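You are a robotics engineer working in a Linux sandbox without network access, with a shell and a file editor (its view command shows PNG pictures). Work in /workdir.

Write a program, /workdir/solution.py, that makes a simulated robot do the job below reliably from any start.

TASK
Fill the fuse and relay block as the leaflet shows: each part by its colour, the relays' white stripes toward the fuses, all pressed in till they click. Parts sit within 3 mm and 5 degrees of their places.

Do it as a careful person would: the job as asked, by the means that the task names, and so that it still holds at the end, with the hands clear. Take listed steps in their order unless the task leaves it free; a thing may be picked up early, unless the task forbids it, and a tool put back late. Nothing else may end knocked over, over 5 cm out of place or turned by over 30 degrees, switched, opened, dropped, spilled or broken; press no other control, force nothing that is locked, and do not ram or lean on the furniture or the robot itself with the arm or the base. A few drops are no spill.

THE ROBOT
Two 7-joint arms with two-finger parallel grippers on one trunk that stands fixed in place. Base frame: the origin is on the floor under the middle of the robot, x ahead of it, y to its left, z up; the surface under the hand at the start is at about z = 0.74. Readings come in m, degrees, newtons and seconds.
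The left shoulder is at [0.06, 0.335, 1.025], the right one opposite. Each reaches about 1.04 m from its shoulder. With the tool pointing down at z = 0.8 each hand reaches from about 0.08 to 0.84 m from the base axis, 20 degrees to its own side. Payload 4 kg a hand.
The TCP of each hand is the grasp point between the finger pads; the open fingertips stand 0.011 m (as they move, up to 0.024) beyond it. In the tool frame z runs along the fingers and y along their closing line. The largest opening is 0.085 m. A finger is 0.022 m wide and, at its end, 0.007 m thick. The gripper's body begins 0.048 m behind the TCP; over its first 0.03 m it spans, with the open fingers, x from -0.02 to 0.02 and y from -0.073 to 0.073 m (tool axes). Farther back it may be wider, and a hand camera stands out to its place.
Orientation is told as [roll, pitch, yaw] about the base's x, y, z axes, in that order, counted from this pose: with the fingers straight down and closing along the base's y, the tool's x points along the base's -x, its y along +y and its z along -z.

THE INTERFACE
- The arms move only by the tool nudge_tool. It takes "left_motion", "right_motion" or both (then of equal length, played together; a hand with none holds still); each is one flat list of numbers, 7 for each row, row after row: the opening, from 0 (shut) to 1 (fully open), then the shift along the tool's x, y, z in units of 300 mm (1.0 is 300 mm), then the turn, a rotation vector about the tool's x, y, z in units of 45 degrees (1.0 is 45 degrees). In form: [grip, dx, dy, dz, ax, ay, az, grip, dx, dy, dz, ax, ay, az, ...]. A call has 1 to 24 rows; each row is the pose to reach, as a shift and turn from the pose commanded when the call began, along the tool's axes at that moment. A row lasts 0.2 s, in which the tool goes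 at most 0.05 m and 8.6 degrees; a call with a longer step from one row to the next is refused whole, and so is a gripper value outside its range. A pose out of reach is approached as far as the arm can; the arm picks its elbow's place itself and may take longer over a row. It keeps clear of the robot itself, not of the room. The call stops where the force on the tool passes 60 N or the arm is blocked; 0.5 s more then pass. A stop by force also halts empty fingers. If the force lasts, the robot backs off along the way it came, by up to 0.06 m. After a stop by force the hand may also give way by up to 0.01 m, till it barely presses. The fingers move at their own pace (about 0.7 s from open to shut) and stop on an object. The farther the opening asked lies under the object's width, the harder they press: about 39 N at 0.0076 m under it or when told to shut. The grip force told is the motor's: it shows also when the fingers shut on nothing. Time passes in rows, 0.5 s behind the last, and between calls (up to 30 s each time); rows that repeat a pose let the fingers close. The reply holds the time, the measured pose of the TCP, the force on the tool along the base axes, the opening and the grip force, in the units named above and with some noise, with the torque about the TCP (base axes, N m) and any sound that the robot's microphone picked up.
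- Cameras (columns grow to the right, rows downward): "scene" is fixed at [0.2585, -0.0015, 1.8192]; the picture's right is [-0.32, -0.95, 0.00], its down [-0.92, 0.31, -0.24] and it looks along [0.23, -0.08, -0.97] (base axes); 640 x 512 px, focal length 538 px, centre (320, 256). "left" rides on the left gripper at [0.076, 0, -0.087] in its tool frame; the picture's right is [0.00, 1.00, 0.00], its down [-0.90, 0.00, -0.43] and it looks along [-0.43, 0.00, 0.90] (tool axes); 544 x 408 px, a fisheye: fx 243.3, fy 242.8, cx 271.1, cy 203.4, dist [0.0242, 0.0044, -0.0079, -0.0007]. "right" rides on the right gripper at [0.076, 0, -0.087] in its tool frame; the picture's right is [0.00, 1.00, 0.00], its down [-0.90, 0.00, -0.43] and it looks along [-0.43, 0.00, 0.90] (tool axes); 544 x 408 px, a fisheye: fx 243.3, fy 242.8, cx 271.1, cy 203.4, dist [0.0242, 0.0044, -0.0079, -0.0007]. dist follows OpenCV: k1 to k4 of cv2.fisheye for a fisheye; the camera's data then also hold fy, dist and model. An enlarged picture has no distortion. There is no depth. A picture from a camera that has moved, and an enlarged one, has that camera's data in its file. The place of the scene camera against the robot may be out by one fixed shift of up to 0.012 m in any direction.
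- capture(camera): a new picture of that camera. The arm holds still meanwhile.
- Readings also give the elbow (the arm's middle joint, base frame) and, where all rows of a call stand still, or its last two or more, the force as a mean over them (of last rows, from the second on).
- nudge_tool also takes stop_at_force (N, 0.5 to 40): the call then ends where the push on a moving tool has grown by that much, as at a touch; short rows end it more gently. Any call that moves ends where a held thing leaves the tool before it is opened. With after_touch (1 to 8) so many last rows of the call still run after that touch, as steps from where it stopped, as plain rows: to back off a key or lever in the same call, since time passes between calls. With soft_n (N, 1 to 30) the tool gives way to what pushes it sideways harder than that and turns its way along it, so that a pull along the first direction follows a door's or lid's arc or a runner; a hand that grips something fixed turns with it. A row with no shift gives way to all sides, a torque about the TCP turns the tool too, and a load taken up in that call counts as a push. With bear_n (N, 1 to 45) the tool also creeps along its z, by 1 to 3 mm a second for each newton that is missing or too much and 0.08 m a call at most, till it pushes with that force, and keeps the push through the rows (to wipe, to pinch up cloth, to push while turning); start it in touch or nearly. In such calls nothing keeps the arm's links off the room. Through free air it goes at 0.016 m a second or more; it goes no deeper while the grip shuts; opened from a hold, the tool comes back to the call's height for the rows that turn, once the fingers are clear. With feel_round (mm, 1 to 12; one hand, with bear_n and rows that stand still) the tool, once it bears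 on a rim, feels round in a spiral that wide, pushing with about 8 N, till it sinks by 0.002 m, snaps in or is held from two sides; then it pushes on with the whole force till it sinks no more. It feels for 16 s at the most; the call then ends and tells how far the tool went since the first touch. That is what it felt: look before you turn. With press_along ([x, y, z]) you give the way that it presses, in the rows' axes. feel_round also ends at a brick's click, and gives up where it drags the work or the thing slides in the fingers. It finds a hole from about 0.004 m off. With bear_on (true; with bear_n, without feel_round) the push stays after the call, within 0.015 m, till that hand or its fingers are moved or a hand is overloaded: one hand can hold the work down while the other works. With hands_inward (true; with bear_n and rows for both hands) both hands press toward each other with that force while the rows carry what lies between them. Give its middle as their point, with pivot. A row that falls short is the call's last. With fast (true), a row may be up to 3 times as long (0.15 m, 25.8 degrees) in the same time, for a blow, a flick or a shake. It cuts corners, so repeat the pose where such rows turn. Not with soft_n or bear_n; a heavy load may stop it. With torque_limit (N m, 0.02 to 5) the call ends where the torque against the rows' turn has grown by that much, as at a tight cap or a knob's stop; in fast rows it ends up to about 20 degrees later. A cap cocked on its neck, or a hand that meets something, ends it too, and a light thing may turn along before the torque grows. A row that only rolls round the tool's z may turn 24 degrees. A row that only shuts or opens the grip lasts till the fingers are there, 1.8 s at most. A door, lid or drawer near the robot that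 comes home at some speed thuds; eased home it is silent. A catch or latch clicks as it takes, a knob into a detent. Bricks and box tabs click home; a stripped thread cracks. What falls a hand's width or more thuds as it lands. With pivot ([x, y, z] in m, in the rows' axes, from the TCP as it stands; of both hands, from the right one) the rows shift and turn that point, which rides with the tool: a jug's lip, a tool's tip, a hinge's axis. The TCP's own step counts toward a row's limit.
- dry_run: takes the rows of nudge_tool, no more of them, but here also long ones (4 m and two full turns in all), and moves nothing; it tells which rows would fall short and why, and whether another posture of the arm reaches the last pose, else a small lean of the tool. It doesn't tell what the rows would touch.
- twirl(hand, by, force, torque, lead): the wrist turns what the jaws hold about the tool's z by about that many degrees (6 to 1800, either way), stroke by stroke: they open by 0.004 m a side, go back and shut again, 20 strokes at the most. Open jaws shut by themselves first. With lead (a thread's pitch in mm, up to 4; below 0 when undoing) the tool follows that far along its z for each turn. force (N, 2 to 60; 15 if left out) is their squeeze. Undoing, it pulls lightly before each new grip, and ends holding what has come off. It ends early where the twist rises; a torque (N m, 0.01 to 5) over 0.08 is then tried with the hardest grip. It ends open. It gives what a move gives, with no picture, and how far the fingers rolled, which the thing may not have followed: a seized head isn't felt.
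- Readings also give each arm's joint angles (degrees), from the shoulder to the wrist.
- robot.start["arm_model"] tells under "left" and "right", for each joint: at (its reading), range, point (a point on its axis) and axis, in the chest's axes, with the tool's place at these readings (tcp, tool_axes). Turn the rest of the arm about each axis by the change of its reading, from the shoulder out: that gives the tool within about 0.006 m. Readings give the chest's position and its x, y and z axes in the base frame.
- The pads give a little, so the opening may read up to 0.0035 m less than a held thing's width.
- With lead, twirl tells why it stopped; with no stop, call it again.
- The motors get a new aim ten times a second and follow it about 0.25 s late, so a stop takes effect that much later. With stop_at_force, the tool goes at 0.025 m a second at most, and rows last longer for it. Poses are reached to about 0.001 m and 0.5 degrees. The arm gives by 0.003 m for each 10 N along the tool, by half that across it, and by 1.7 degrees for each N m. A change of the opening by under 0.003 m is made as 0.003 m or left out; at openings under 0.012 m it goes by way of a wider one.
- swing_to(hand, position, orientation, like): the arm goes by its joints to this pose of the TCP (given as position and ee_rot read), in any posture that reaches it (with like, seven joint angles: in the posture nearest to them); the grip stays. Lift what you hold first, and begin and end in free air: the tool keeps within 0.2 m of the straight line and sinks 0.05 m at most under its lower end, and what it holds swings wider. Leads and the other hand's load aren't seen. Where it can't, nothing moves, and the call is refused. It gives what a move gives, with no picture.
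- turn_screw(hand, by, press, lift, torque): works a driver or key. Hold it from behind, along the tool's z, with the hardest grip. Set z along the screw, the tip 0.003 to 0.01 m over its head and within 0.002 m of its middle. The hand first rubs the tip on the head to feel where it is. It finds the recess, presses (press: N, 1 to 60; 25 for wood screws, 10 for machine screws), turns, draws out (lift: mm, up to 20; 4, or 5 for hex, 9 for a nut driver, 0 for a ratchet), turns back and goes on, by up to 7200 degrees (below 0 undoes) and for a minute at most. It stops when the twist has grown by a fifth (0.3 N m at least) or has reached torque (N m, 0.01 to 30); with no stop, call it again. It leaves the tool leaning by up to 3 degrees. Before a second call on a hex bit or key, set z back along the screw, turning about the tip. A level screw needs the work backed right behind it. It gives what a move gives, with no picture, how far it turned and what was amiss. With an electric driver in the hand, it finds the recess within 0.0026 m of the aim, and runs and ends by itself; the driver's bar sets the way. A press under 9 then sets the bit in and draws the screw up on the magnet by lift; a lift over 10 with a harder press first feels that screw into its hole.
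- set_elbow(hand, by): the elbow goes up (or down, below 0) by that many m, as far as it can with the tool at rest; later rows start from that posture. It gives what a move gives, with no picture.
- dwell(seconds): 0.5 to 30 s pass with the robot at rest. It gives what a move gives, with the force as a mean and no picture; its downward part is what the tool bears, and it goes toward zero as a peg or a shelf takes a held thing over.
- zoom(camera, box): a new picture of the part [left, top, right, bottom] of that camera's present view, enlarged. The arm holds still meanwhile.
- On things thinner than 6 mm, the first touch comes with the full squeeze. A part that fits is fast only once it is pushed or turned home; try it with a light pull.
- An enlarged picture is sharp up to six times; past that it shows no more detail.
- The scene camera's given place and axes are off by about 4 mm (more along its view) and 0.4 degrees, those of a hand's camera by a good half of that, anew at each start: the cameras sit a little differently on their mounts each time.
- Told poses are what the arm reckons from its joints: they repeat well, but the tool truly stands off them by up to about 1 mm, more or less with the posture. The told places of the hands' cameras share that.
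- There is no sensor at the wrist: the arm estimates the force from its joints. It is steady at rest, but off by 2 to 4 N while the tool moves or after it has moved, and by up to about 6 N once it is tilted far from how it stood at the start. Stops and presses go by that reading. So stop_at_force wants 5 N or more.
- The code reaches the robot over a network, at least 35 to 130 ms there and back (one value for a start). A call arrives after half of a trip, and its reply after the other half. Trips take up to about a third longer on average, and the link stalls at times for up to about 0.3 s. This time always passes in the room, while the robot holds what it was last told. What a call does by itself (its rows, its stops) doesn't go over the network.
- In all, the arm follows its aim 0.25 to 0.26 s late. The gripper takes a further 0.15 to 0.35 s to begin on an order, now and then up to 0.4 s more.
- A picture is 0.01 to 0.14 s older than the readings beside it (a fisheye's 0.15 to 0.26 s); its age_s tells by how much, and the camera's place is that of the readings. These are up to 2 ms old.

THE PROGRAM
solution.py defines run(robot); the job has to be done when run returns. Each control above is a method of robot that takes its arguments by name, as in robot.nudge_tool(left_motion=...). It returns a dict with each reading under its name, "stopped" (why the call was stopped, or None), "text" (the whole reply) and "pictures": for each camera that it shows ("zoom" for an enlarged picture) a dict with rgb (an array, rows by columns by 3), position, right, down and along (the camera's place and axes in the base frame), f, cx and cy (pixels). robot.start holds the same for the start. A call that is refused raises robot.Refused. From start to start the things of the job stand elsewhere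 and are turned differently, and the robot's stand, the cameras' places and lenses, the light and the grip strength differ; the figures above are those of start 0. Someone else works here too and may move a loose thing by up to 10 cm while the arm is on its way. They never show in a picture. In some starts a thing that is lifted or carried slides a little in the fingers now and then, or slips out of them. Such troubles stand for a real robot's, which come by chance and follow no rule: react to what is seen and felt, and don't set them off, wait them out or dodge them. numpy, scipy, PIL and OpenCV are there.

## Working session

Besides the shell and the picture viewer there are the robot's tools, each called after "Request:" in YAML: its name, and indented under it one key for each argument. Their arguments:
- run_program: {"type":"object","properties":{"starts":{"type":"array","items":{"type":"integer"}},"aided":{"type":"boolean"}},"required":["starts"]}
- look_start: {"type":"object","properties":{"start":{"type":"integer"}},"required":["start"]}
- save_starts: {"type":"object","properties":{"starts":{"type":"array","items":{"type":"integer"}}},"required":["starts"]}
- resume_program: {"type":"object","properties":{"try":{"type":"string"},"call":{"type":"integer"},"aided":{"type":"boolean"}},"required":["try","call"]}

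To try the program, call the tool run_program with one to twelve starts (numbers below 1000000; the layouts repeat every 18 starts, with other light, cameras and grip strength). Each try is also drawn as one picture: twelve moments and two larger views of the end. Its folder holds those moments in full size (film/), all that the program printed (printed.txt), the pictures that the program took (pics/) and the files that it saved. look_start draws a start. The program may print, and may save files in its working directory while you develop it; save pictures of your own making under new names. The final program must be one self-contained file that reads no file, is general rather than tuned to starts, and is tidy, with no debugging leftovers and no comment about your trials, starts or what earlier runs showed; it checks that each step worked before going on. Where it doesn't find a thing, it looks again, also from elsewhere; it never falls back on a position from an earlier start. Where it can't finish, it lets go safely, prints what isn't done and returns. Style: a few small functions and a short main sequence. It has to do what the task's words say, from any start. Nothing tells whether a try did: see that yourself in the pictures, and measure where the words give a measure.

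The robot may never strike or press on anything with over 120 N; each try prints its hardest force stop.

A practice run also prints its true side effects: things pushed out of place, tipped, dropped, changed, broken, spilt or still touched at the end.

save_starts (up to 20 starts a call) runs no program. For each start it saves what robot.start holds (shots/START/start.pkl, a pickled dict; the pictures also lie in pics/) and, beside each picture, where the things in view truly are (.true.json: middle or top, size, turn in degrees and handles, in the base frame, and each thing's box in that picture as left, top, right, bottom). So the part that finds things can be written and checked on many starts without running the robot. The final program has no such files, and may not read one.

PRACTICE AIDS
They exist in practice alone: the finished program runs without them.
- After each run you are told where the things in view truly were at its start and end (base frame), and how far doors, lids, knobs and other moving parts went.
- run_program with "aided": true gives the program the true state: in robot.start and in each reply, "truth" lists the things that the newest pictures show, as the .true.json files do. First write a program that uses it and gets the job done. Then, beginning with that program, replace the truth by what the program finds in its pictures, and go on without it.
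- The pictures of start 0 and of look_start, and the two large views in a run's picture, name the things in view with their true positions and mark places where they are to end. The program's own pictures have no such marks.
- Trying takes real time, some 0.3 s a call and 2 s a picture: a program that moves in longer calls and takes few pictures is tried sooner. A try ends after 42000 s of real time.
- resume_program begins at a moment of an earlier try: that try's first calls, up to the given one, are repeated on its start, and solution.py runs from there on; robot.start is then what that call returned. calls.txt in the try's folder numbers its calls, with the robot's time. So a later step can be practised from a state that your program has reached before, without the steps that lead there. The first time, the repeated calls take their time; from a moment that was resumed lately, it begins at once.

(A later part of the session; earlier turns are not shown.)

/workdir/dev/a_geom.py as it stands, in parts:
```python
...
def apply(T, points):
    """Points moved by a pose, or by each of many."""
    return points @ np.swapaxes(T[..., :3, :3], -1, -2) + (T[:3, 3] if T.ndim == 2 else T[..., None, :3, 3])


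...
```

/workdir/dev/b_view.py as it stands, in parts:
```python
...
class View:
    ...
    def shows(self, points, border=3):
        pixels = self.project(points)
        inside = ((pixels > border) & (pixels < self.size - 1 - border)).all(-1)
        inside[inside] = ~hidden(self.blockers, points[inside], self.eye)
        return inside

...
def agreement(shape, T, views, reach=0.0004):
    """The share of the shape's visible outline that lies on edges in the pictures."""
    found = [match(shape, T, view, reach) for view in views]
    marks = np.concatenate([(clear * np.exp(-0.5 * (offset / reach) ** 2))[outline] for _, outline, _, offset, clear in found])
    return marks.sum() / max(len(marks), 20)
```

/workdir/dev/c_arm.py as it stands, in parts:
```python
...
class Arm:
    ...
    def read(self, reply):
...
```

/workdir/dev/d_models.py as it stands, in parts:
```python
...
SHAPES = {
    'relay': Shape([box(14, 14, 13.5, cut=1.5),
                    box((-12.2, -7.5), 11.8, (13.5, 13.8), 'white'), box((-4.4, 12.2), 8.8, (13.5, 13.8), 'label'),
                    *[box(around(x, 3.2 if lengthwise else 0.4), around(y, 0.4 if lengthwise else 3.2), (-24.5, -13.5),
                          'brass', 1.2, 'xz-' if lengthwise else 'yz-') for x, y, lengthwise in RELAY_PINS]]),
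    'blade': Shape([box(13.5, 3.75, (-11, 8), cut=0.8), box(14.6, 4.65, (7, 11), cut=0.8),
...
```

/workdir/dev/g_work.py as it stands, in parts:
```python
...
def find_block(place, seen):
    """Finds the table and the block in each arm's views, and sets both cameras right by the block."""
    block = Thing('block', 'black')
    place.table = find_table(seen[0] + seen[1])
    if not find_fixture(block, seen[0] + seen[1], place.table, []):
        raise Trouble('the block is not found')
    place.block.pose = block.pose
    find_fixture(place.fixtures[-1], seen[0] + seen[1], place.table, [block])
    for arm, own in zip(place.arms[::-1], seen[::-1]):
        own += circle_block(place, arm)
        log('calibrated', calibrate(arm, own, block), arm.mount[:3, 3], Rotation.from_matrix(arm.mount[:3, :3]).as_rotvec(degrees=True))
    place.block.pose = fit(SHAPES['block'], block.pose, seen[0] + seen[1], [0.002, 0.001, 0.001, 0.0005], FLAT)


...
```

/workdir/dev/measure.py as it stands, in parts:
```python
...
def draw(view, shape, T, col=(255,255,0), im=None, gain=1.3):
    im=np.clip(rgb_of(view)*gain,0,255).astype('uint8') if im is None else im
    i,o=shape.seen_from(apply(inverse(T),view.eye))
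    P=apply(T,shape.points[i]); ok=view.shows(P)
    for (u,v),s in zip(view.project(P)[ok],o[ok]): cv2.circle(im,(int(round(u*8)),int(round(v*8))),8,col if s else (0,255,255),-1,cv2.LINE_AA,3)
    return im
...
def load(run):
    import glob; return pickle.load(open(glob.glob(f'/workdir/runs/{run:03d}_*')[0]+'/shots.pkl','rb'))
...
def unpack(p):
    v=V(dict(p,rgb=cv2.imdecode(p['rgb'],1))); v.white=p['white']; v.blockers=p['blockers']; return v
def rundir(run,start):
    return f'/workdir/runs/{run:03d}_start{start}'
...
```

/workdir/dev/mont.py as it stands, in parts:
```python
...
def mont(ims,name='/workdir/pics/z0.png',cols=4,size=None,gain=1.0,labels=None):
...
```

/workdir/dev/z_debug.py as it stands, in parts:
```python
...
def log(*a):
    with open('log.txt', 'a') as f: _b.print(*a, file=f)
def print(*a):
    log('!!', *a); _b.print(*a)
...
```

Request:
run_program:
  starts: [73,74,75,76,77,78,79,80,81]
  aided: true

```text
start 73: the program ran to its end; ended at 1604 s after 1057 calls; force stops 0; side effects: none; picture: runs/017_start73/film.png
truly, at the start (base frame, m): black cube relay middle [0.586, 0.529, 0.754], turned -157.0 degrees; blue cube relay middle [0.768, 0.446, 0.754], turned 61.0 degrees; grey cube relay middle [0.562, 0.42, 0.766], turned -91.0 degrees; black cube relay middle [0.685, 0.409, 0.754], turned 124.0 degrees; blue cube relay middle [0.617, 0.363, 0.766], turned -91.0 degrees; yellow blade fuse middle [0.547, -0.156, 0.763], turned -90.0 degrees; red blade fuse middle [0.798, -0.213, 0.744], turned -53.0 degrees; green blade fuse middle [0.703, -0.055, 0.744], turned -156.0 degrees; orange blade fuse middle [0.487, -0.328, 0.744], turned -69.0 degrees; yellow blade fuse middle [0.827, -0.147, 0.744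], turned 25.0 degrees; blue blade fuse middle [0.547, -0.1, 0.763], turned -90.0 degrees; green cartridge fuse middle [0.487, -0.269, 0.747], turned -176.0 degrees; pink cartridge fuse middle [0.548, 0.339, 0.765], turned -34.0 degrees; yellow cartridge fuse middle [0.511, 0.348, 0.765], turned 16.0 degrees; pink cartridge fuse middle [0.472, -0.115, 0.765], turned 147.0 degrees; red cartridge fuse middle [0.491, -0.156, 0.772], turned -90.0 degrees
truly, at the end (base frame, m): black cube relay middle [0.641, 0.098, 0.793], turned -90.0 degrees; blue cube relay middle [0.641, 0.052, 0.793], turned -90.0 degrees; grey cube relay middle [0.641, 0.144, 0.793], turned -90.0 degrees; black cube relay middle [0.641, 0.236, 0.793], turned -90.0 degrees; blue cube relay middle [0.641, 0.19, 0.793], turned -90.0 degrees; yellow blade fuse middle [0.585, 0.087, 0.79], turned -90.0 degrees; red blade fuse middle [0.586, 0.201, 0.79], turned 90.0 degrees; green blade fuse middle [0.585, 0.163, 0.79], turned -90.0 degrees; orange blade fuse middle [0.585, 0.125, 0.79], turned -90.0 degrees; yellow blade fuse middle [0.585, 0.239, 0.79], turned -90.0 degrees; blue blade fuse middle [0.585, 0.049, 0.79], turned 90.0 degrees; green cartridge fuse middle [0.53, 0.236, 0.793], turned 90.0 degrees; pink cartridge fuse middle [0.547, 0.339, 0.765], turned -34.0 degrees; yellow cartridge fuse middle [0.511, 0.348, 0.765], turned 16.0 degrees; pink cartridge fuse middle [0.472, -0.115, 0.765], turned 147.0 degrees; red cartridge fuse middle [0.491, -0.156, 0.772], turned -90.0 degrees
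the red blade is not home
the red blade does not find its socket
the orange blade is not home
the yellow blade sits badly in the fingers
the yellow blade is gone
no free way
no free way
no free way
no free way
no free way
no free way
no free way
no free way
no free way
no free way
no free way
no free way
no free way
no free way
no free way
no free way
no free way
no free way
no free way
no free way
no free way
Not done: the green cartridge in socket 1 of its row.
Not done: the pink cartridge in socket 2 of its row.
Not done: the yellow cartridge in socket 3 of its row.
Not done: the pink cartridge in socket 4 of its row.
Not done: the red cartridge in socket 5 of its row.
Not done: the white plug in socket 1 of its row.
Not done: the brown plug in socket 2 of its row.

start 74: the program ran to its end; ended at 1144 s after 766 calls; force stops 0; side effects: none; picture: runs/017_start74/film.png
truly, at the start (base frame, m): black cube relay middle [0.585, 0.411, 0.766], turned -90.0 degrees; blue cube relay middle [0.809, 0.366, 0.754], turned 178.0 degrees; grey cube relay middle [0.585, 0.355, 0.766], turned -90.0 degrees; black cube relay middle [0.733, 0.359, 0.754], turned -57.0 degrees; blue cube relay middle [0.713, 0.29, 0.754], turned -112.0 degrees; yellow blade fuse middle [0.604, -0.203, 0.763], turned -96.0 degrees; red blade fuse middle [0.654, -0.264, 0.763], turned -96.0 degrees; green blade fuse middle [0.665, -0.153, 0.763], turned -96.0 degrees; orange blade fuse middle [0.596, -0.38, 0.744], turned -85.0 degrees; yellow blade fuse middle [0.66, -0.209, 0.763], turned -96.0 degrees; blue blade fuse middle [0.609, -0.147, 0.763], turned -96.0 degrees; green cartridge fuse middle [0.5, -0.331, 0.747], turned -4.0 degrees; pink cartridge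 fuse middle [0.621, 0.277, 0.765], turned 163.0 degrees; yellow cartridge fuse middle [0.493, 0.245, 0.749], turned -103.0 degrees; pink cartridge fuse middle [0.546, -0.131, 0.765], turned -46.0 degrees; red cartridge fuse middle [0.456, -0.179, 0.747], turned -33.0 degrees
truly, at the end (base frame, m): black cube relay middle [0.641, 0.048, 0.793], turned -90.0 degrees; blue cube relay middle [0.641, 0.002, 0.793], turned -90.0 degrees; grey cube relay middle [0.641, 0.094, 0.793], turned -90.0 degrees; black cube relay middle [0.641, 0.186, 0.793], turned -90.0 degrees; blue cube relay middle [0.641, 0.14, 0.793], turned -90.0 degrees; yellow blade fuse middle [0.585, 0.037, 0.79], turned -90.0 degrees; red blade fuse middle [0.585, 0.151, 0.79], turned 90.0 degrees; green blade fuse middle [0.585, 0.113, 0.79], turned -90.0 degrees; orange blade fuse middle [0.585, 0.075, 0.79], turned -90.0 degrees; yellow blade fuse middle [0.585, 0.189, 0.79], turned -90.0 degrees; blue blade fuse middle [0.585, -0.001, 0.79], turned -90.0 degrees; green cartridge fuse middle [0.531, 0.186, 0.789], turned 90.0 degrees; pink cartridge fuse middle [0.531, 0.14, 0.789], turned 89.0 degrees; yellow cartridge fuse middle [0.531, 0.094, 0.789], turned 91.0 degrees; pink cartridge fuse middle [0.531, 0.048, 0.789], turned 90.0 degrees; red cartridge fuse middle [0.531, 0.002, 0.789], turned 90.0 degrees
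no hold on the red cartridge

start 75: the program ran to its end; ended at 1689 s after 1108 calls; force stops 0; side effects: none; picture: runs/017_start75/film.png
truly, at the start (base frame, m): black cube relay middle [0.521, 0.508, 0.754], turned 129.0 degrees; blue cube relay middle [0.724, 0.47, 0.754], turned 159.0 degrees; grey cube relay middle [0.585, 0.355, 0.766], turned -90.0 degrees; black cube relay middle [0.776, 0.354, 0.754], turned -28.0 degrees; blue cube relay middle [0.704, 0.252, 0.754], turned 160.0 degrees; yellow blade fuse middle [0.516, -0.193, 0.763], turned -86.0 degrees; red blade fuse middle [0.805, -0.161, 0.744], turned 143.0 degrees; green blade fuse middle [0.69, -0.101, 0.744], turned -71.0 degrees; orange blade fuse middle [0.676, -0.345, 0.744], turned -173.0 degrees; yellow blade fuse middle [0.702, -0.188, 0.744], turned 103.0 degrees; blue blade fuse middle [0.484, -0.091, 0.744], turned -44.0 degrees; green cartridge fuse middle [0.402, -0.261, 0.747], turned -152.0 degrees; pink cartridge fuse middle [0.626, 0.307, 0.765], turned -78.0 degrees; yellow cartridge fuse middle [0.503, 0.325, 0.765], turned -24.0 degrees; pink cartridge fuse middle [0.407, -0.158, 0.749], turned 137.0 degrees; red cartridge fuse middle [0.419, -0.196, 0.749], turned -142.0 degrees
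truly, at the end (base frame, m): black cube relay middle [0.641, 0.048, 0.793], turned -90.0 degrees; blue cube relay middle [0.641, 0.14, 0.793], turned -90.0 degrees; grey cube relay middle [0.641, 0.094, 0.793], turned -90.0 degrees; black cube relay middle [0.641, 0.186, 0.793], turned -89.0 degrees; blue cube relay middle [0.641, 0.002, 0.793], turned -89.0 degrees; yellow blade fuse middle [0.585, 0.037, 0.79], turned -90.0 degrees; red blade fuse middle [0.586, 0.151, 0.791], turned -90.0 degrees; green blade fuse middle [0.586, 0.113, 0.791], turned -90.0 degrees; orange blade fuse middle [0.586, 0.075, 0.79], turned -90.0 degrees; yellow blade fuse middle [0.585, 0.189, 0.79], turned -90.0 degrees; blue blade fuse middle [0.586, -0.001, 0.791], turned 90.0 degrees; green cartridge fuse middle [0.531, 0.186, 0.789], turned -90.0 degrees; pink cartridge fuse middle [0.531, 0.14, 0.789], turned 90.0 degrees; yellow cartridge fuse middle [0.531, 0.094, 0.789], turned -89.0 degrees; pink cartridge fuse middle [0.531, 0.048, 0.789], turned 90.0 degrees; red cartridge fuse middle [0.531, 0.002, 0.789], turned 91.0 degrees
no hold on the red blade
no hold on the red blade
no hold on the red blade

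start 76: the program ran to its end; ended at 2089 s after 1400 calls; force stops 0; side effects: none; picture: runs/017_start76/film.png
truly, at the start (base frame, m): black cube relay middle [0.604, 0.339, 0.766], turned -84.0 degrees; blue cube relay middle [0.681, 0.443, 0.754], turned 120.0 degrees; grey cube relay middle [0.609, 0.283, 0.766], turned -84.0 degrees; black cube relay middle [0.745, 0.262, 0.754], turned 146.0 degrees; blue cube relay middle [0.771, 0.199, 0.754], turned -52.0 degrees; yellow blade fuse middle [0.635, -0.265, 0.763], turned -90.0 degrees; red blade fuse middle [0.772, -0.34, 0.744], turned 171.0 degrees; green blade fuse middle [0.683, -0.161, 0.745], turned 108.0 degrees; orange blade fuse middle [0.502, -0.311, 0.744], turned 64.0 degrees; yellow blade fuse middle [0.881, -0.221, 0.744], turned 22.0 degrees; blue blade fuse middle [0.644, -0.159, 0.744], turned 132.0 degrees; green cartridge fuse middle [0.582, -0.381, 0.747], turned -180.0 degrees; pink cartridge fuse middle [0.642, 0.243, 0.765], turned -86.0 degrees; yellow cartridge fuse middle [0.489, 0.195, 0.747], turned 157.0 degrees; pink cartridge fuse middle [0.546, -0.162, 0.747], turned 144.0 degrees; red cartridge fuse middle [0.519, -0.29, 0.75], turned -102.0 degrees
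truly, at the end (base frame, m): black cube relay middle [0.691, 0.136, 0.793], turned -90.0 degrees; blue cube relay middle [0.691, -0.048, 0.793], turned -90.0 degrees; grey cube relay middle [0.691, 0.044, 0.793], turned -90.0 degrees; black cube relay middle [0.691, -0.002, 0.793], turned -91.0 degrees; blue cube relay middle [0.691, 0.09, 0.793], turned -90.0 degrees; yellow blade fuse middle [0.635, -0.013, 0.79], turned 90.0 degrees; red blade fuse middle [0.635, 0.101, 0.79], turned -90.0 degrees; green blade fuse middle [0.635, 0.063, 0.79], turned -90.0 degrees; orange blade fuse middle [0.635, 0.025, 0.79], turned 90.0 degrees; yellow blade fuse middle [0.635, 0.139, 0.79], turned -90.0 degrees; blue blade fuse middle [0.635, -0.051, 0.79], turned 90.0 degrees; green cartridge fuse middle [0.58, 0.136, 0.789], turned 90.0 degrees; pink cartridge fuse middle [0.581, -0.002, 0.789], turned 91.0 degrees; yellow cartridge fuse middle [0.581, 0.044, 0.789], turned -91.0 degrees; pink cartridge fuse middle [0.581, 0.09, 0.789], turned 90.0 degrees; red cartridge fuse middle [0.581, -0.048, 0.789], turned -91.0 degrees
the black relay slipped out
the black relay is not found
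the orange blade is not home
the arm does not get there
the orange blade sits badly in the fingers
the orange blade is not home

start 77: the program ran to its end; ended at 1879 s after 1171 calls; force stops 0; side effects: none; picture: runs/017_start77/film.png
truly, at the start (base frame, m): black cube relay middle [0.573, 0.384, 0.766], turned -86.0 degrees; blue cube relay middle [0.629, 0.387, 0.766], turned -86.0 degrees; grey cube relay middle [0.577, 0.328, 0.766], turned -86.0 degrees; black cube relay middle [0.633, 0.331, 0.766], turned -86.0 degrees; blue cube relay middle [0.636, 0.275, 0.766], turned -86.0 degrees; yellow blade fuse middle [0.585, -0.265, 0.763], turned -90.0 degrees; red blade fuse middle [0.737, -0.389, 0.744], turned -74.0 degrees; green blade fuse middle [0.641, -0.209, 0.763], turned -90.0 degrees; orange blade fuse middle [0.585, -0.321, 0.763], turned -90.0 degrees; yellow blade fuse middle [0.684, -0.145, 0.744], turned -92.0 degrees; blue blade fuse middle [0.601, -0.146, 0.744], turned 24.0 degrees; green cartridge fuse middle [0.444, -0.325, 0.747], turned 164.0 degrees; pink cartridge fuse middle [0.587, 0.186, 0.747], turned 89.0 degrees; yellow cartridge fuse middle [0.451, 0.162, 0.747], turned -154.0 degrees; pink cartridge fuse middle [0.486, -0.16, 0.747], turned -60.0 degrees; red cartridge fuse middle [0.467, -0.235, 0.747], turned 71.0 degrees
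truly, at the end (base frame, m): black cube relay middle [0.641, -0.002, 0.793], turned -90.0 degrees; blue cube relay middle [0.641, -0.049, 0.794], turned -90.0 degrees; grey cube relay middle [0.641, 0.044, 0.793], turned -90.0 degrees; black cube relay middle [0.641, 0.136, 0.793], turned -89.0 degrees; blue cube relay middle [0.641, 0.09, 0.793], turned -90.0 degrees; yellow blade fuse middle [0.585, 0.139, 0.79], turned 90.0 degrees; red blade fuse middle [0.585, 0.101, 0.79], turned -90.0 degrees; green blade fuse middle [0.585, 0.063, 0.79], turned 90.0 degrees; orange blade fuse middle [0.585, 0.025, 0.79], turned -90.0 degrees; yellow blade fuse middle [0.585, -0.013, 0.791], turned 90.0 degrees; blue blade fuse middle [0.586, -0.051, 0.791], turned 90.0 degrees; green cartridge fuse middle [0.531, 0.136, 0.789], turned 89.0 degrees; pink cartridge fuse middle [0.531, 0.09, 0.788], turned 90.0 degrees; yellow cartridge fuse middle [0.531, 0.044, 0.788], turned 90.0 degrees; pink cartridge fuse middle [0.531, -0.002, 0.789], turned 91.0 degrees; red cartridge fuse middle [0.531, -0.048, 0.789], turned 90.0 degrees
no hold on the blue blade
no hold on the blue blade
the yellow cartridge is not home

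start 78: the program ran to its end; ended at 1506 s after 942 calls; force stops 0; side effects: none; picture: runs/017_start78/film.png
truly, at the start (base frame, m): black cube relay middle [0.462, 0.342, 0.754], turned -99.0 degrees; blue cube relay middle [0.706, 0.228, 0.754], turned -97.0 degrees; grey cube relay middle [0.585, 0.205, 0.766], turned -90.0 degrees; black cube relay middle [0.641, 0.205, 0.766], turned -90.0 degrees; blue cube relay middle [0.698, 0.056, 0.754], turned -172.0 degrees; yellow blade fuse middle [0.585, -0.365, 0.763], turned -90.0 degrees; red blade fuse middle [0.661, -0.505, 0.744], turned -1.0 degrees; green blade fuse middle [0.667, -0.281, 0.763], turned 56.0 degrees; orange blade fuse middle [0.517, -0.506, 0.744], turned 59.0 degrees; yellow blade fuse middle [0.641, -0.365, 0.763], turned -90.0 degrees; blue blade fuse middle [0.585, -0.309, 0.763], turned -90.0 degrees; green cartridge fuse middle [0.458, -0.462, 0.747], turned 110.0 degrees; pink cartridge fuse middle [0.575, 0.108, 0.756], turned 1.0 degrees; yellow cartridge fuse middle [0.522, 0.17, 0.765], turned -98.0 degrees; pink cartridge fuse middle [0.486, -0.253, 0.747], turned 117.0 degrees; red cartridge fuse middle [0.451, -0.362, 0.747], turned -94.0 degrees
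truly, at the end (base frame, m): black cube relay middle [0.641, 0.036, 0.793], turned -90.0 degrees; blue cube relay middle [0.641, -0.01, 0.793], turned -90.0 degrees; grey cube relay middle [0.641, -0.056, 0.793], turned -90.0 degrees; black cube relay middle [0.641, -0.102, 0.793], turned -91.0 degrees; blue cube relay middle [0.641, -0.148, 0.793], turned -90.0 degrees; yellow blade fuse middle [0.585, 0.039, 0.79], turned -90.0 degrees; red blade fuse middle [0.585, 0.001, 0.79], turned -90.0 degrees; green blade fuse middle [0.585, -0.037, 0.79], turned 90.0 degrees; orange blade fuse middle [0.585, -0.075, 0.79], turned -90.0 degrees; yellow blade fuse middle [0.585, -0.113, 0.79], turned -90.0 degrees; blue blade fuse middle [0.585, -0.151, 0.79], turned -90.0 degrees; green cartridge fuse middle [0.531, 0.036, 0.789], turned 90.0 degrees; pink cartridge fuse middle [0.531, -0.102, 0.789], turned 90.0 degrees; yellow cartridge fuse middle [0.531, -0.056, 0.789], turned 90.0 degrees; pink cartridge fuse middle [0.531, -0.01, 0.789], turned 91.0 degrees; red cartridge fuse middle [0.531, -0.148, 0.789], turned 91.0 degrees
the black relay slipped out
the yellow cartridge slipped out

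start 79: the program ran to its end; ended at 2092 s after 1553 calls; force stops 0; side effects: none; picture: runs/017_start79/film.png
truly, at the start (base frame, m): black cube relay middle [0.587, 0.341, 0.766], turned -80.0 degrees; blue cube relay middle [0.627, 0.452, 0.754], turned -11.0 degrees; grey cube relay middle [0.597, 0.286, 0.766], turned -80.0 degrees; black cube relay middle [0.749, 0.29, 0.754], turned -86.0 degrees; blue cube relay middle [0.769, 0.16, 0.754], turned -82.0 degrees; yellow blade fuse middle [0.635, -0.265, 0.763], turned -90.0 degrees; red blade fuse middle [0.691, -0.321, 0.763], turned -90.0 degrees; green blade fuse middle [0.773, -0.114, 0.744], turned 154.0 degrees; orange blade fuse middle [0.506, -0.407, 0.744], turned -79.0 degrees; yellow blade fuse middle [0.691, -0.265, 0.763], turned -90.0 degrees; blue blade fuse middle [0.635, -0.209, 0.763], turned -90.0 degrees; green cartridge fuse middle [0.544, -0.378, 0.749], turned 103.0 degrees; pink cartridge fuse middle [0.606, 0.231, 0.772], turned -80.0 degrees; yellow cartridge fuse middle [0.543, 0.228, 0.765], turned -42.0 degrees; pink cartridge fuse middle [0.582, -0.161, 0.747], turned 66.0 degrees; red cartridge fuse middle [0.48, -0.292, 0.747], turned 12.0 degrees
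truly, at the end (base frame, m): black cube relay middle [0.691, -0.002, 0.793], turned -90.0 degrees; blue cube relay middle [0.691, -0.048, 0.793], turned -90.0 degrees; grey cube relay middle [0.691, 0.044, 0.793], turned -90.0 degrees; black cube relay middle [0.691, 0.136, 0.793], turned -90.0 degrees; blue cube relay middle [0.691, 0.09, 0.793], turned -90.0 degrees; yellow blade fuse middle [0.635, 0.139, 0.79], turned 90.0 degrees; red blade fuse middle [0.635, 0.101, 0.79], turned -90.0 degrees; green blade fuse middle [0.635, 0.063, 0.79], turned -90.0 degrees; orange blade fuse middle [0.635, 0.025, 0.791], turned -90.0 degrees; yellow blade fuse middle [0.635, -0.013, 0.79], turned 90.0 degrees; blue blade fuse middle [0.635, -0.051, 0.79], turned -90.0 degrees; green cartridge fuse middle [0.544, -0.378, 0.749], turned 103.0 degrees; pink cartridge fuse middle [0.606, 0.231, 0.772], turned -80.0 degrees; yellow cartridge fuse middle [0.543, 0.228, 0.765], turned -42.0 degrees; pink cartridge fuse middle [0.582, -0.161, 0.747], turned 66.0 degrees; red cartridge fuse middle [0.48, -0.292, 0.747], turned 12.0 degrees
no hold on the blue relay
the blue relay slipped out
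out of reach
out of reach
out of reach
out of reach
out of reach
out of reach
out of reach
out of reach
out of reach
out of reach
the brown plug does not show in the fingers
Not done: the green cartridge in socket 1 of its row.
Not done: the pink cartridge in socket 2 of its row.
Not done: the yellow cartridge in socket 3 of its row.
Not done: the pink cartridge in socket 4 of its row.
Not done: the red cartridge in socket 5 of its row.

start 80: the program ran to its end; ended at 1761 s after 1096 calls; force stops 1, the hardest at 60 N; side effects: none; picture: runs/017_start80/film.png
truly, at the start (base frame, m): black cube relay middle [0.585, 0.261, 0.766], turned -90.0 degrees; blue cube relay middle [0.641, 0.261, 0.766], turned -90.0 degrees; grey cube relay middle [0.585, 0.205, 0.766], turned -90.0 degrees; black cube relay middle [0.641, 0.205, 0.766], turned -90.0 degrees; blue cube relay middle [0.641, 0.149, 0.766], turned -90.0 degrees; yellow blade fuse middle [0.585, -0.365, 0.763], turned -90.0 degrees; red blade fuse middle [0.548, -0.488, 0.744], turned 154.0 degrees; green blade fuse middle [0.641, -0.309, 0.763], turned -90.0 degrees; orange blade fuse middle [0.585, -0.421, 0.763], turned -90.0 degrees; yellow blade fuse middle [0.641, -0.365, 0.763], turned -90.0 degrees; blue blade fuse middle [0.591, -0.246, 0.744], turned -164.0 degrees; green cartridge fuse middle [0.433, -0.399, 0.747], turned 12.0 degrees; pink cartridge fuse middle [0.606, 0.083, 0.747], turned -49.0 degrees; yellow cartridge fuse middle [0.452, 0.084, 0.747], turned 176.0 degrees; pink cartridge fuse middle [0.429, -0.293, 0.747], turned -5.0 degrees; red cartridge fuse middle [0.456, -0.335, 0.747], turned -57.0 degrees
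truly, at the end (base frame, m): black cube relay middle [0.641, 0.036, 0.793], turned -90.0 degrees; blue cube relay middle [0.641, -0.148, 0.793], turned -90.0 degrees; grey cube relay middle [0.64, -0.056, 0.794], turned -91.0 degrees; black cube relay middle [0.641, -0.101, 0.794], turned -90.0 degrees; blue cube relay middle [0.64, -0.01, 0.794], turned -91.0 degrees; yellow blade fuse middle [0.585, 0.039, 0.79], turned -90.0 degrees; red blade fuse middle [0.585, 0.001, 0.791], turned 90.0 degrees; green blade fuse middle [0.585, -0.037, 0.79], turned -90.0 degrees; orange blade fuse middle [0.585, -0.075, 0.79], turned -90.0 degrees; yellow blade fuse middle [0.585, -0.113, 0.79], turned -90.0 degrees; blue blade fuse middle [0.586, -0.151, 0.791], turned 90.0 degrees; green cartridge fuse middle [0.532, 0.036, 0.789], turned 90.0 degrees; pink cartridge fuse middle [0.531, -0.101, 0.797], turned -90.0 degrees; yellow cartridge fuse middle [0.531, -0.056, 0.789], turned 91.0 degrees; pink cartridge fuse middle [0.531, -0.011, 0.789], turned 91.0 degrees; red cartridge fuse middle [0.531, -0.148, 0.789], turned 90.0 degrees
the pink cartridge is not home

start 81: the program ran to its end; ended at 1568 s after 963 calls; force stops 0; side effects: none; picture: runs/017_start81/film.png
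truly, at the start (base frame, m): black cube relay middle [0.641, 0.387, 0.766], turned -89.0 degrees; blue cube relay middle [0.828, 0.29, 0.754], turned 63.0 degrees; grey cube relay middle [0.642, 0.331, 0.766], turned -89.0 degrees; black cube relay middle [0.698, 0.332, 0.766], turned -89.0 degrees; blue cube relay middle [0.701, 0.206, 0.754], turned 175.0 degrees; yellow blade fuse middle [0.635, -0.265, 0.763], turned -90.0 degrees; red blade fuse middle [0.869, -0.301, 0.744], turned 76.0 degrees; green blade fuse middle [0.761, -0.213, 0.744], turned 105.0 degrees; orange blade fuse middle [0.699, -0.415, 0.744], turned 46.0 degrees; yellow blade fuse middle [0.768, -0.147, 0.744], turned -7.0 degrees; blue blade fuse middle [0.635, -0.209, 0.763], turned -90.0 degrees; green cartridge fuse middle [0.514, -0.374, 0.747], turned -74.0 degrees; pink cartridge fuse middle [0.612, 0.198, 0.749], turned -134.0 degrees; yellow cartridge fuse middle [0.528, 0.274, 0.747], turned -49.0 degrees; pink cartridge fuse middle [0.559, -0.159, 0.747], turned -159.0 degrees; red cartridge fuse middle [0.535, -0.301, 0.747], turned -28.0 degrees
truly, at the end (base frame, m): black cube relay middle [0.69, -0.002, 0.794], turned -90.0 degrees; blue cube relay middle [0.691, 0.09, 0.794], turned -90.0 degrees; grey cube relay middle [0.692, 0.044, 0.794], turned -90.0 degrees; black cube relay middle [0.691, 0.136, 0.794], turned -90.0 degrees; blue cube relay middle [0.691, -0.048, 0.793], turned -89.0 degrees; yellow blade fuse middle [0.635, -0.013, 0.79], turned 90.0 degrees; red blade fuse middle [0.635, 0.101, 0.79], turned -90.0 degrees; green blade fuse middle [0.635, 0.063, 0.79], turned 90.0 degrees; orange blade fuse middle [0.635, 0.025, 0.79], turned -90.0 degrees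; yellow blade fuse middle [0.635, 0.139, 0.791], turned 90.0 degrees; blue blade fuse middle [0.635, -0.051, 0.79], turned -90.0 degrees; green cartridge fuse middle [0.58, 0.136, 0.789], turned 90.0 degrees; pink cartridge fuse middle [0.581, -0.002, 0.788], turned -90.0 degrees; yellow cartridge fuse middle [0.582, 0.044, 0.79], turned 90.0 degrees; pink cartridge fuse middle [0.581, 0.09, 0.789], turned 89.0 degrees; red cartridge fuse middle [0.581, -0.048, 0.789], turned 89.0 degrees
```

```bash
cd /workdir/dev; cat > L.sh <<'E'
# L.sh run start pattern before after
f=$(ls -d /workdir/runs/$(printf %03d $1)_start$2)/log.txt
awk '/^   #/{printf "%s", $1; next} {printf "\n%s", $0}' $f | sed 's/  */ /g; s/\[ /[/g; s/ \]/]/g; s/-0\. /0 /g; s/-0\.\]/0]/g; s/\. / /g; s/\.\]/]/g; s/\([ []-\?\)0\./\1./g; s/stopped in row \([0-9]*\) ([a-z]* hand): /S\1 /' | grep -m${6:-100} -B${4:-0} -A${5:-0} -E "$3" | cut -c1-${W:-170}
E
cat > stats.py <<'E'
import sys,glob,re,numpy as np,collections
run=int(sys.argv[1])
for d in sorted(glob.glob(f'/workdir/runs/{run:03d}_*')):
    L=open(d+'/log.txt').read().split('\n'); c=collections.Counter(l.split()[0] for l in L if l.strip())
    tilt=[int(l.split()[-1]) for l in L if l.startswith(' home') and 'true' in l]
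    print(d.split('start')[1],*(f'{k}:{c[k]}' for k in ('survey','drag','down','in','feel','press','travel','route','!!')),'tilts',sorted(tilt)[-4:],[l for l in L if l.startswith('END')])
E
python stats.py 17; grep -h HEARD ../runs/017_*/log.txt | sort | uniq -c; grep -h zoomkeys ../runs/017_start73/log.txt | head -1 | cut -c1-300; grep -h "^survey" ../runs/017_*/log.txt | grep -v 'missing \[\]' | cut -c1-100 | head; bash L.sh 17 80 'not home' 28 16
```

```text
73 survey:6 drag:0 down:19 in:18 feel:3 press:6 travel:0 route:21 !!:33 tilts [1, 1, 1, 5] ['END 11 1604.2 288MB 559s']
74 survey:2 drag:0 down:22 in:18 feel:0 press:1 travel:0 route:2 !!:1 tilts [1, 1, 1, 3] ['END 18 1143.5 285MB 225s']
75 survey:4 drag:1 down:30 in:18 feel:0 press:5 travel:1 route:0 !!:3 tilts [3, 3, 3, 3] ['END 18 1688.8 285MB 446s']
76 survey:7 drag:1 down:31 in:20 feel:0 press:3 travel:8 route:6 !!:6 tilts [3, 4, 4, 5] ['END 18 2089.4 287MB 691s']
77 survey:4 drag:2 down:25 in:24 feel:5 press:6 travel:2 route:4 !!:3 tilts [3, 3, 4, 65] ['END 18 1879.0 282MB 390s']
78 survey:3 drag:0 down:26 in:19 feel:1 press:1 travel:2 route:0 !!:2 tilts [1, 1, 2, 2] ['END 18 1506.0 285MB 339s']
79 survey:14 drag:0 down:22 in:14 feel:1 press:1 travel:2 route:0 !!:18 tilts [0, 0, 1, 2] ['END 13 2092.2 285MB 922s']
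80 survey:2 drag:0 down:23 in:38 feel:19 press:4 travel:0 route:2 !!:1 tilts [4, 4, 4, 5] ['END 18 1760.9 286MB 238s']
81 survey:1 drag:1 down:26 in:28 feel:10 press:1 travel:0 route:1 !!:0 tilts [3, 4, 4, 4] ['END 18 1567.9 284MB 197s']
      2 HEARD thud
zoomkeys ['stopped', 'text', '2.22 times; it has an f, cx and cy of its own', 'truth', 'pictures']
survey missing ['brown plug'] 288MB 313s [583.735 143.235 784.988] -0.07
survey missing ['brown plug'] 288MB 480s [583.735 143.235 784.988] -0.07
survey missing ['brown plug'] 288MB 553s [583.735 143.235 784.988] -0.07
survey missing ['black relay'] 287MB 254s [634.722  43.668 785.007] -0.02
 bear 20 [-.4 2.8 5.1] [-.3 -.7 -.5] [-3.7 5.8 20.1] 0
 bear 35 [.6 3 -1] [-.6 -1.2 -.2] [-8 9.8 35.2] 1
 home 230 .64 [1 .1 -.5] [-.9 .3 -.7] true [.5 3.4 .5] 91.0 1#93
1215 pink cartridge 3 left y [29, 30] [.607 .083 .748] [.41 0 .748]
 seen pink cartridge 449 .91 [.3 .4 .1] [-.2 -.1 .1]#94
 down False [-.2 0 -.5] [.1 0 0] [2.1 -.4 1.8] .0236
 held 332 .86 [-1.3 -.1 1.8] [.1 -.5 .3] .018#95
 set False [-.1 0 -.6] [-.1 0 0] [-.9 -1.1 3]
1255 pink cartridge 3 left y [60, 30] [.41 0 .748] [.531 -.105 .789]
 seen pink cartridge 524 .84 [.2 .8 .4] [3 -1.4 -.3]#96
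 down False [.1 .1 0] [0 0 .4] [1.5 2.4 4] .0288
route [(np.float64(0.0), np.float64(0.014)), (np.float64(0.0), np.float64(0.014)), (np.float64(0.0), np.float64(0.014)), (np.float64(0.0), np.float64(0.014)), (np.float64
 held 366 .94 [-.5 .5 .2] [1.7 4 .2] .018#97
 block .44 [1 .3 -.2] [0 0 -.2]
 held 405 .94 [.4 0 -.1] [.5 -.6 .5] .018#98
 in [.8 0 12] [-.3 -.1 -.1] [-.2 4.5 9.7] 0
 bear 20 [.7 -.1 12] [-.2 -.5 .1] [-3.6 7.9 20] 0
 held 342 .94 [-.1 -.2 -.2] [.1 .3 .1] .018#99
 held 360 .94 [.1 -.2 .1] [.1 .5 .1] .018#100
 in [.1 0 12.1] [-.2 -.4 .2] [-1 4.2 10.8] 0
 feel [-2 3.1 6.7] [-.6 -.3 -1.2] [.2 1.7 4.9] 0
 bear 20 [-2.1 3.1 6.7] [-.6 -.8 -1.1] [-4.6 5.9 20.1] 0
 bear 35 [-1.6 2.5 5.4] [-.5 -1.6 -1] [-10.7 10.7 35.1] 0
 held 184 .94 [-3.4 .1 3.4] [-.6 .3 .1] .018#101
 touch [2.1 0 5.4] [.2 -.2 .4] [-.9 1.9 3.5]
 press [5.3 -.6 4] [.1 -.9 .4] [-8 13 42.5] 0
 more [5.4 -.7 3.9] [.2 -.8 .5] [-9.8 14.6 47.3] 0
 home 216 .72 [1.3 -.4 5.3] [1.5 -.4 -3.1] true [1.5 3.4 4.5] 90.0 3#102
!! the pink cartridge is not home
survey missing [] 286MB 224s [584.452 -59.361 785.01] .06
1390 pink cartridge 3 left x [2, 0] [.53 -.103 .799] [.531 -.105 .789]
 seen pink cartridge 363 .8 [1.5 5.4 .3] [-1.9 -7.6 179]#103
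1432 pink cartridge 3 right x [4, 0] [.532 -.098 .8] [.531 -.105 .789]
 seen pink cartridge 321 .8 [-.6 -8.9 -.6] [-6 -1 -2.9]#104
1444 pink cartridge 3 left x [2, 0] [.531 -.107 .799] [.531 -.105 .789]
 seen pink cartridge 344 .81 [.9 .8 -.4] [-.5 .1 -.9]#105
 down False [.2 .1 -.1] [-.1 0 .2] [.4 2.2 2.1] .0252
 held 282 .87 [-3.8 .2 6.1] [-1.7 3.4 -.3] .0151#106
 block .69 [.9 .5 -.3] [0 0 -.1]
 held 355 .92 [-1.6 0 2.7] [.2 -2.9 -.4] .0151#107
 in [.2 -.6 8.3] [-.1 -.5 0] [-.5 1.7 4] 0
 bear 20 [.2 -.6 8.3] [-.4 -.5 0] [-5.5 6.4 20.1] 0
 bear 35 [.3 1.3 6.5] [-.5 -.6 .1] [-9.5 10.9 34] 0
 held 362 .91 [.3 -.1 -1.8] [-.1 -3.6 .1] .0149#108
 touch [-.2 -1.5 1] [-.1 0 -.1] [.4 2.4 2.4]
```

```bash
cd /workdir/dev; for s in 73 74 75 76 77 78 79 80 81; do echo $s $(bash L.sh 17 $s '^calib|^survey' 0 0 3 | sed 's/calibrated//; s/survey.*s \[/[/'); done; bash L.sh 17 80 '^ block' | head -12 | tr '\n' ';'; echo;  bash L.sh 17 81 '^ block' | head -12 | tr '\n' ';'
cat > t16.py <<'E'
exec(open('measure.py').read())
import sys
run,start=map(int,sys.argv[1:3]); d=pickle.load(open(rundir(run,start)+'/survey1.pkl','rb')); vs=[unpack(p) for p in d['views']]
T=d['things'][0][2]; ims=[];lab=[]
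for i,v in enumerate(vs):
    if v.shows(apply(T,SHAPES['block'].points)).mean()>0.25: ims.append(draw(v,SHAPES['block'],T,gain=2)); lab.append('%d %.2f'%(i,agreement(SHAPES['block'],T,[v])))
print(lab); mont(ims[-4:]+ims[:2],cols=3,labels=lab[-4:]+lab[:2])
E
python t16.py 17 80
```

```text
73 5 [-.001 -.001 -.002] [-.299 .129 -.026] 10 [-.002 .003 -.003] [.047 -.038 .161] [583.735 143.235 784.988] -.07
74 5 [0 -.001 .001] [.023 .071 -.027] 10 [.001 -.002 -.001] [-.227 -.008 .277] [584.194 93.784 785.006] -.11
75 5 [-.001 .001 0] [-.004 .204 -.063] 10 [-.001 -.001 .003] [-.174 -.07 .002] [585.638 94.164 785.005] .04
76 8 [.002 -.003 .001] [.142 -.074 .076] 9 [0 -.001 0] [.122 .088 .192] [634.722 43.668 785.007] -.02
77 7 [.001 0 -.002] [-.026 .135 -.085] 8 [-.003 -.001 .001] [.16 .263 -.053] [584.539 43.412 785.007] -.04
78 10 [.002 .002 -.003] [.209 -.19 -.061] 5 [.002 -.001 -.002] [.081 .01 -.18] [585.256 -55.931 784.988] -.01
79 8 [.002 0 .001] [-.447 -.125 .031] 9 [0 -.002 .004] [-.115 -.005 .232] [634.293 44.192 785.002] -.1
80 10 [.002 0 .001] [-.469 .072 -.38] 5 [0 -.001 .002] [-.222 -.083 .322] [584.452 -59.361 785.01] .06
81 8 [.002 .001 -.001] [.33 -.025 -.122] 9 [0 -.003 -.002] [.002 -.157 .194] [634.38 41.237 784.987] .01
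 block .39 [.9 -1 .2] [0 0 -.2];--; block .56 [.9 -1.1 .2] [0 0 -.2];--; block .56 [.8 -1.3 -.3] [0 0 -.3];--; block .42 [1 .1 0] [0 0 -.2];--; block .55 [.7 -1.2 -.6] [0 0 -.2];--; block .37 [.2 .1 .3] [0 0 .2];--;
 block .43 [.4 -.1 -.1] [0 0 -.2];--; block .42 [.5 -.3 -.3] [0 0 -.1];--; block .56 [1 -.1 .6] [0 0 -.2];--; block .45 [.6 -.3 -.7] [0 0 -.2];--; block .47 [.4 .1 .4] [0 0 .1];--; block .61 [.5 -.3 -1] [0 0 .2];--;['22 0.11', '24 0.29', '25 0.19', '26 0.35', '27 0.18', '41 0.23', '42 0.20', '44 0.34', '47 0.44', '48 0.32', '50 0.35', '52 0.41', '53 0.34', '54 0.36', '55 0.32']
```

View /workdir/pics/z0.png

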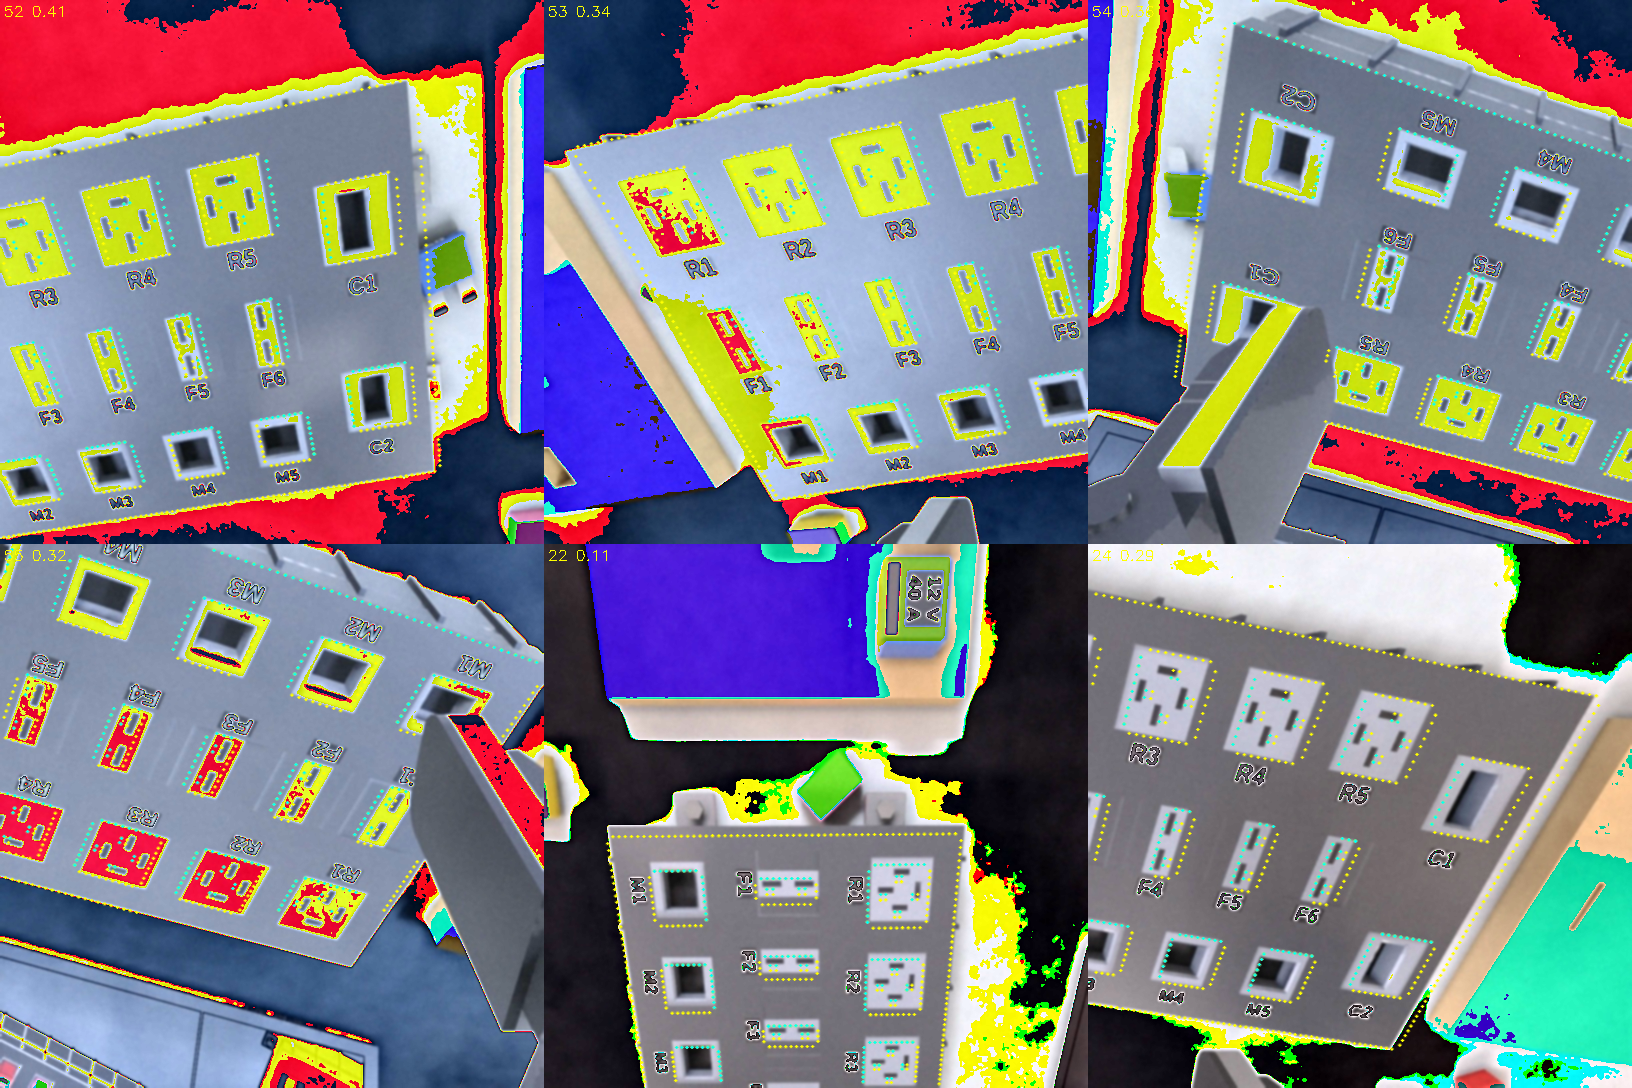

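```bash
cd /workdir/dev; sed -i 's/im=np.clip(rgb_of(view)\*gain,0,255)/im=np.clip(rgb_of(view)*float(gain),0,255)/' measure.py; W=130 bash L.sh 17 80 '#108' 0 4; echo; W=130 bash L.sh 17 73 'is not home|sits badly|is gone|does not find' 14 4 | grep -v "^ down\|^ block"; W=130 bash L.sh 17 73 'no free' 16 0 1
```

```text
 held 362 .91 [.3 -.1 -1.8] [-.1 -3.6 .1] .0149#108
 touch [-.2 -1.5 1] [-.1 0 -.1] [.4 2.4 2.4]
 press [-4.3 -19.7 -17.3] [-3 .1 -1.1] [1.3 2.5 5] 0
 more [-4.6 -20.2 -17.3] [-2.9 0 -1.1] [.6 3.3 7.4] 0
 home 31 .78 [.2 1.2 .8] [-.1 -.3 .6] true [.5 4.4 8.5] -90.0 5#109

505 red blade 1 right x [59, 30] [.794 -.208 .744] [.584 .2 .796]
 seen red blade 541 .84 [1.1 -.3 .4] [-1.6 -.7 -1.1]#31
 held 518 .91 [.9 -.4 -.1] [-.4 .4 -.5] .0284#32
 held 370 .9 [0 .1 .2] [.2 -1.4 .6] .0284#33
 in [-.2 .3 9.9] [.5 -.1 -.1] [.5 -2 5.3] 0
 bear 20 [.1 1.1 5.7] [1 -.4 .2] [-5.1 -7.2 18.5] 0
 bear 35 [.2 2.8 3.5] [2.1 -.6 .5] [-11 -12.2 35] 0
 held 356 .82 [0 -.2 -1.6] [-.5 3.6 .4] .0284#34
 touch [-.5 .3 4.8] [.1 .2 .2] [.1 .6 1.5]
 press [1.8 -1.2 2.7] [-.1 -.4 .3] [-11.7 3.1 45.1] 0
 more [1.8 -1.3 2.6] [-.1 -.4 .3] [-12.9 3.4 48.6] 0
 home 379 .73 [1.1 .5 3.9] [-2.6 3.1 .9] true [2.2 .8 -2] -90.0 5#35
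!! the red blade is not home
survey missing [] 288MB 233s [583.735 143.235 784.988] -.07
618 red blade 1 left y [1, 0] [.586 .199 .797] [.584 .2 .796]
 seen red blade 186 .79 [-1.4 .1 .1] [-4.5 -1 0]#36
--
 held 96 .75 [.9 -1.1 -1.4] [-.9 1 -.4] .0083#38
 in [.2 -.4 10.9] [.1 -.1 -.1] [-2.1 1.8 8] 0
 bear 20 [.2 -.4 10.9] [.1 -.2 -.2] [-6.7 2 19.9] 0
 held 135 .84 [.6 -1 -.3] [.6 .5 .4] .0083#39
 held 145 .84 [.5 -.3 -1] [1.3 .7 -.1] .0083#40
 in [.7 -.3 12.1] [0 -.2 .2] [-.1 -.2 8.7] 0
 feel [2.5 .8 11.3] [-.2 -.7 -2.2] [1.1 .1 8] 0
 bear 20 [2.6 .7 11.3] [0 -.6 -1.2] [-3.3 1.4 19.1] 0
 held 132 .84 [-.5 0 .7] [1.2 -.6 .2] .0083#41
 held 153 .83 [-.7 .5 .8] [-.9 -.4 .5] .0083#42
 in [.2 0 10.1] [.1 -.1 .1] [-.3 -.4 4.6] 0
 feel [-1.4 .9 9.9] [0 -.2 .2] [-1.2 4.6 8.5] 0
 bear 20 [-1.3 .8 9.9] [.2 -.4 -.3] [-3.8 4.4 19.4] 0
 held 146 .87 [-.8 -.4 .2] [.8 -.5 0] .0083#43
!! the red blade does not find its socket
survey missing ['brown plug'] 288MB 313s [583.735 143.235 784.988] -.07
808 red blade 1 right x [62, 30] [.38 -.203 .745] [.584 .2 .796]
 seen red blade 505 .88 [0 .6 -.1] [-1.9 -.2 .3]#44
--
993 orange blade 3 right x [52, 37] [.484 -.323 .744] [.584 .124 .796]
 seen orange blade 635 .9 [.6 .1 -.1] [-.9 -.3 .3]#55
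 held 182 .94 [.2 .6 .6] [.4 3.6 -.2] .0284#56
 held 103 .91 [0 -.2 .2] [-.5 -2.6 -.6] .0284#57
 in [.4 .3 9.6] [-.1 0 .1] [.7 -2 4] 0
 bear 20 [.5 1.2 5.5] [.8 -.3 .3] [-6 -6.7 18.3] 0
 bear 35 [.6 3.4 1] [1.9 -.5 .5] [-10 -9 33.8] 0
 held -49 .77 [3.1 0 -3.3] [-.6 7.5 .2] .0284#58
 touch [-.8 .3 6.9] [-.2 0 .2] [0 .5 1.9]
 press [-.6 2.3 6.4] [.5 -.4 .1] [-13.5 -10.2 42.1] 0
 more [-.4 2.5 6.4] [.5 -.4 .1] [-14.1 -10.9 44.6] 0
 home 258 .87 [1 1.8 10] [1.7 1.2 .1] true [2.3 .8 -1] -90.0 1#59
!! the orange blade is not home
survey missing [] 288MB 403s [583.735 143.235 784.988] -.07
1112 orange blade 3 left y [1, 0] [.584 .125 .796] [.584 .124 .796]
 seen orange blade 273 .84 [-1.3 -.1 .3] [-.6 -1.4 .1]#60
--
 held 123 .86 [-.3 -.3 .7] [.4 0 -.2] .0083#62
 in [0 -.4 8.6] [-.2 0 .1] [-1.6 -.3 4.7] 0
 bear 20 [1.8 .3 2] [-.1 -.5 -.2] [-3.8 1.1 20.4] 0
 bear 35 [1.8 .3 1.7] [-.1 -.9 -.2] [-10.2 2.6 35.6] 0
 held 143 .87 [-.1 .2 .1] [-.4 -.6 -.1] .0088#63
 touch [-.8 0 6.2] [-.1 .3 -.1] [-.7 .5 .3]
 press [-.8 -2.6 2.3] [0 -.3 -.1] [-14 4.2 38.4] 0
 more [-2.5 -1.8 -.6] [0 -.1 -.1] [-16.5 5.3 44.2] 1
 home 453 .86 [1 .5 .5] [-.1 1.4 -.2] true [1.3 .8 -6] -90.0 1#64
1201 yellow blade 4 right y [0, 0] [.546 -.157 .769] [.584 .086 .796]
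 seen yellow blade 386 .82 [.2 .6 .1] [.2 -.4 .1]#65
 held 139 .85 [4.3 -.5 -5.4] [-1 2 .1] .0083#66
 new target None
!! the yellow blade sits badly in the fingers
survey missing ['brown plug'] 288MB 480s [583.735 143.235 784.988] -.07
1299 yellow blade 4 right x [46, 45] [.409 -.029 .744] [.584 .086 .796]
 seen yellow blade 48 .44 [.6 .7 -.3] [-1.2 .7 .7]#67
!! the yellow blade is gone
survey missing ['brown plug'] 288MB 553s [583.735 143.235 784.988] -.07
1386 yellow blade 4 right x [61, 30] [.4 -.112 .745] [.584 .086 .796]
 seen yellow blade 554 .91 [-.3 .2 -.3] [-.9 -.5 .1]#68
1526 green cartridge 0 right y [44, 45] [.487 -.27 .747] [.53 .235 .788]
 seen green cartridge 547 .9 [.1 -.3 -.2] [0 .1 .1]#77
 down False [.6 .2 -.1] [.2 .1 0] [1.4 1.7 .5] .0272
 held 357 .91 [.2 -1.2 .5] [-.4 1 -.1] .018#78
 block .63 [-.7 .1 .5] [0 0 .2]
 held 374 .9 [-.2 .3 .3] [-1.3 -1 -.3] .018#79
 in [.6 .4 10.4] [.1 .2 .2] [-1.5 0 2.2] 0
 bear 20 [3.9 1.3 9.5] [.9 -1.1 -.3] [-2.6 -4.6 18.9] 0
 held 219 .89 [.9 .4 -.4] [.5 13 -.5] .018#80
 held 335 .93 [-.3 -.4 .5] [-.4 2.3 .6] .018#81
 in [.2 1.1 10.9] [.5 0 -.1] [-2.7 .1 2] 0
 feel [3.6 .2 5.5] [.4 -.3 .7] [.1 1 -.7] 0
 bear 20 [3.5 .7 5.2] [.4 -1.8 .2] [-8.7 -6.1 19.3] 0
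 bear 35 [5.3 .6 1.6] [.8 -2.4 -.1] [-10.1 -12.2 35.2] 0
 held 87 .76 [-1.7 0 -1.4] [.5 4.3 -.3] .018#82
route [(np.float64(0.0), np.float64(-0.016)), (np.float64(0.0), np.float64(-0.016)), (np.float64(0.0), np.float64(-0.013)), (np.fl
!! no free way
```

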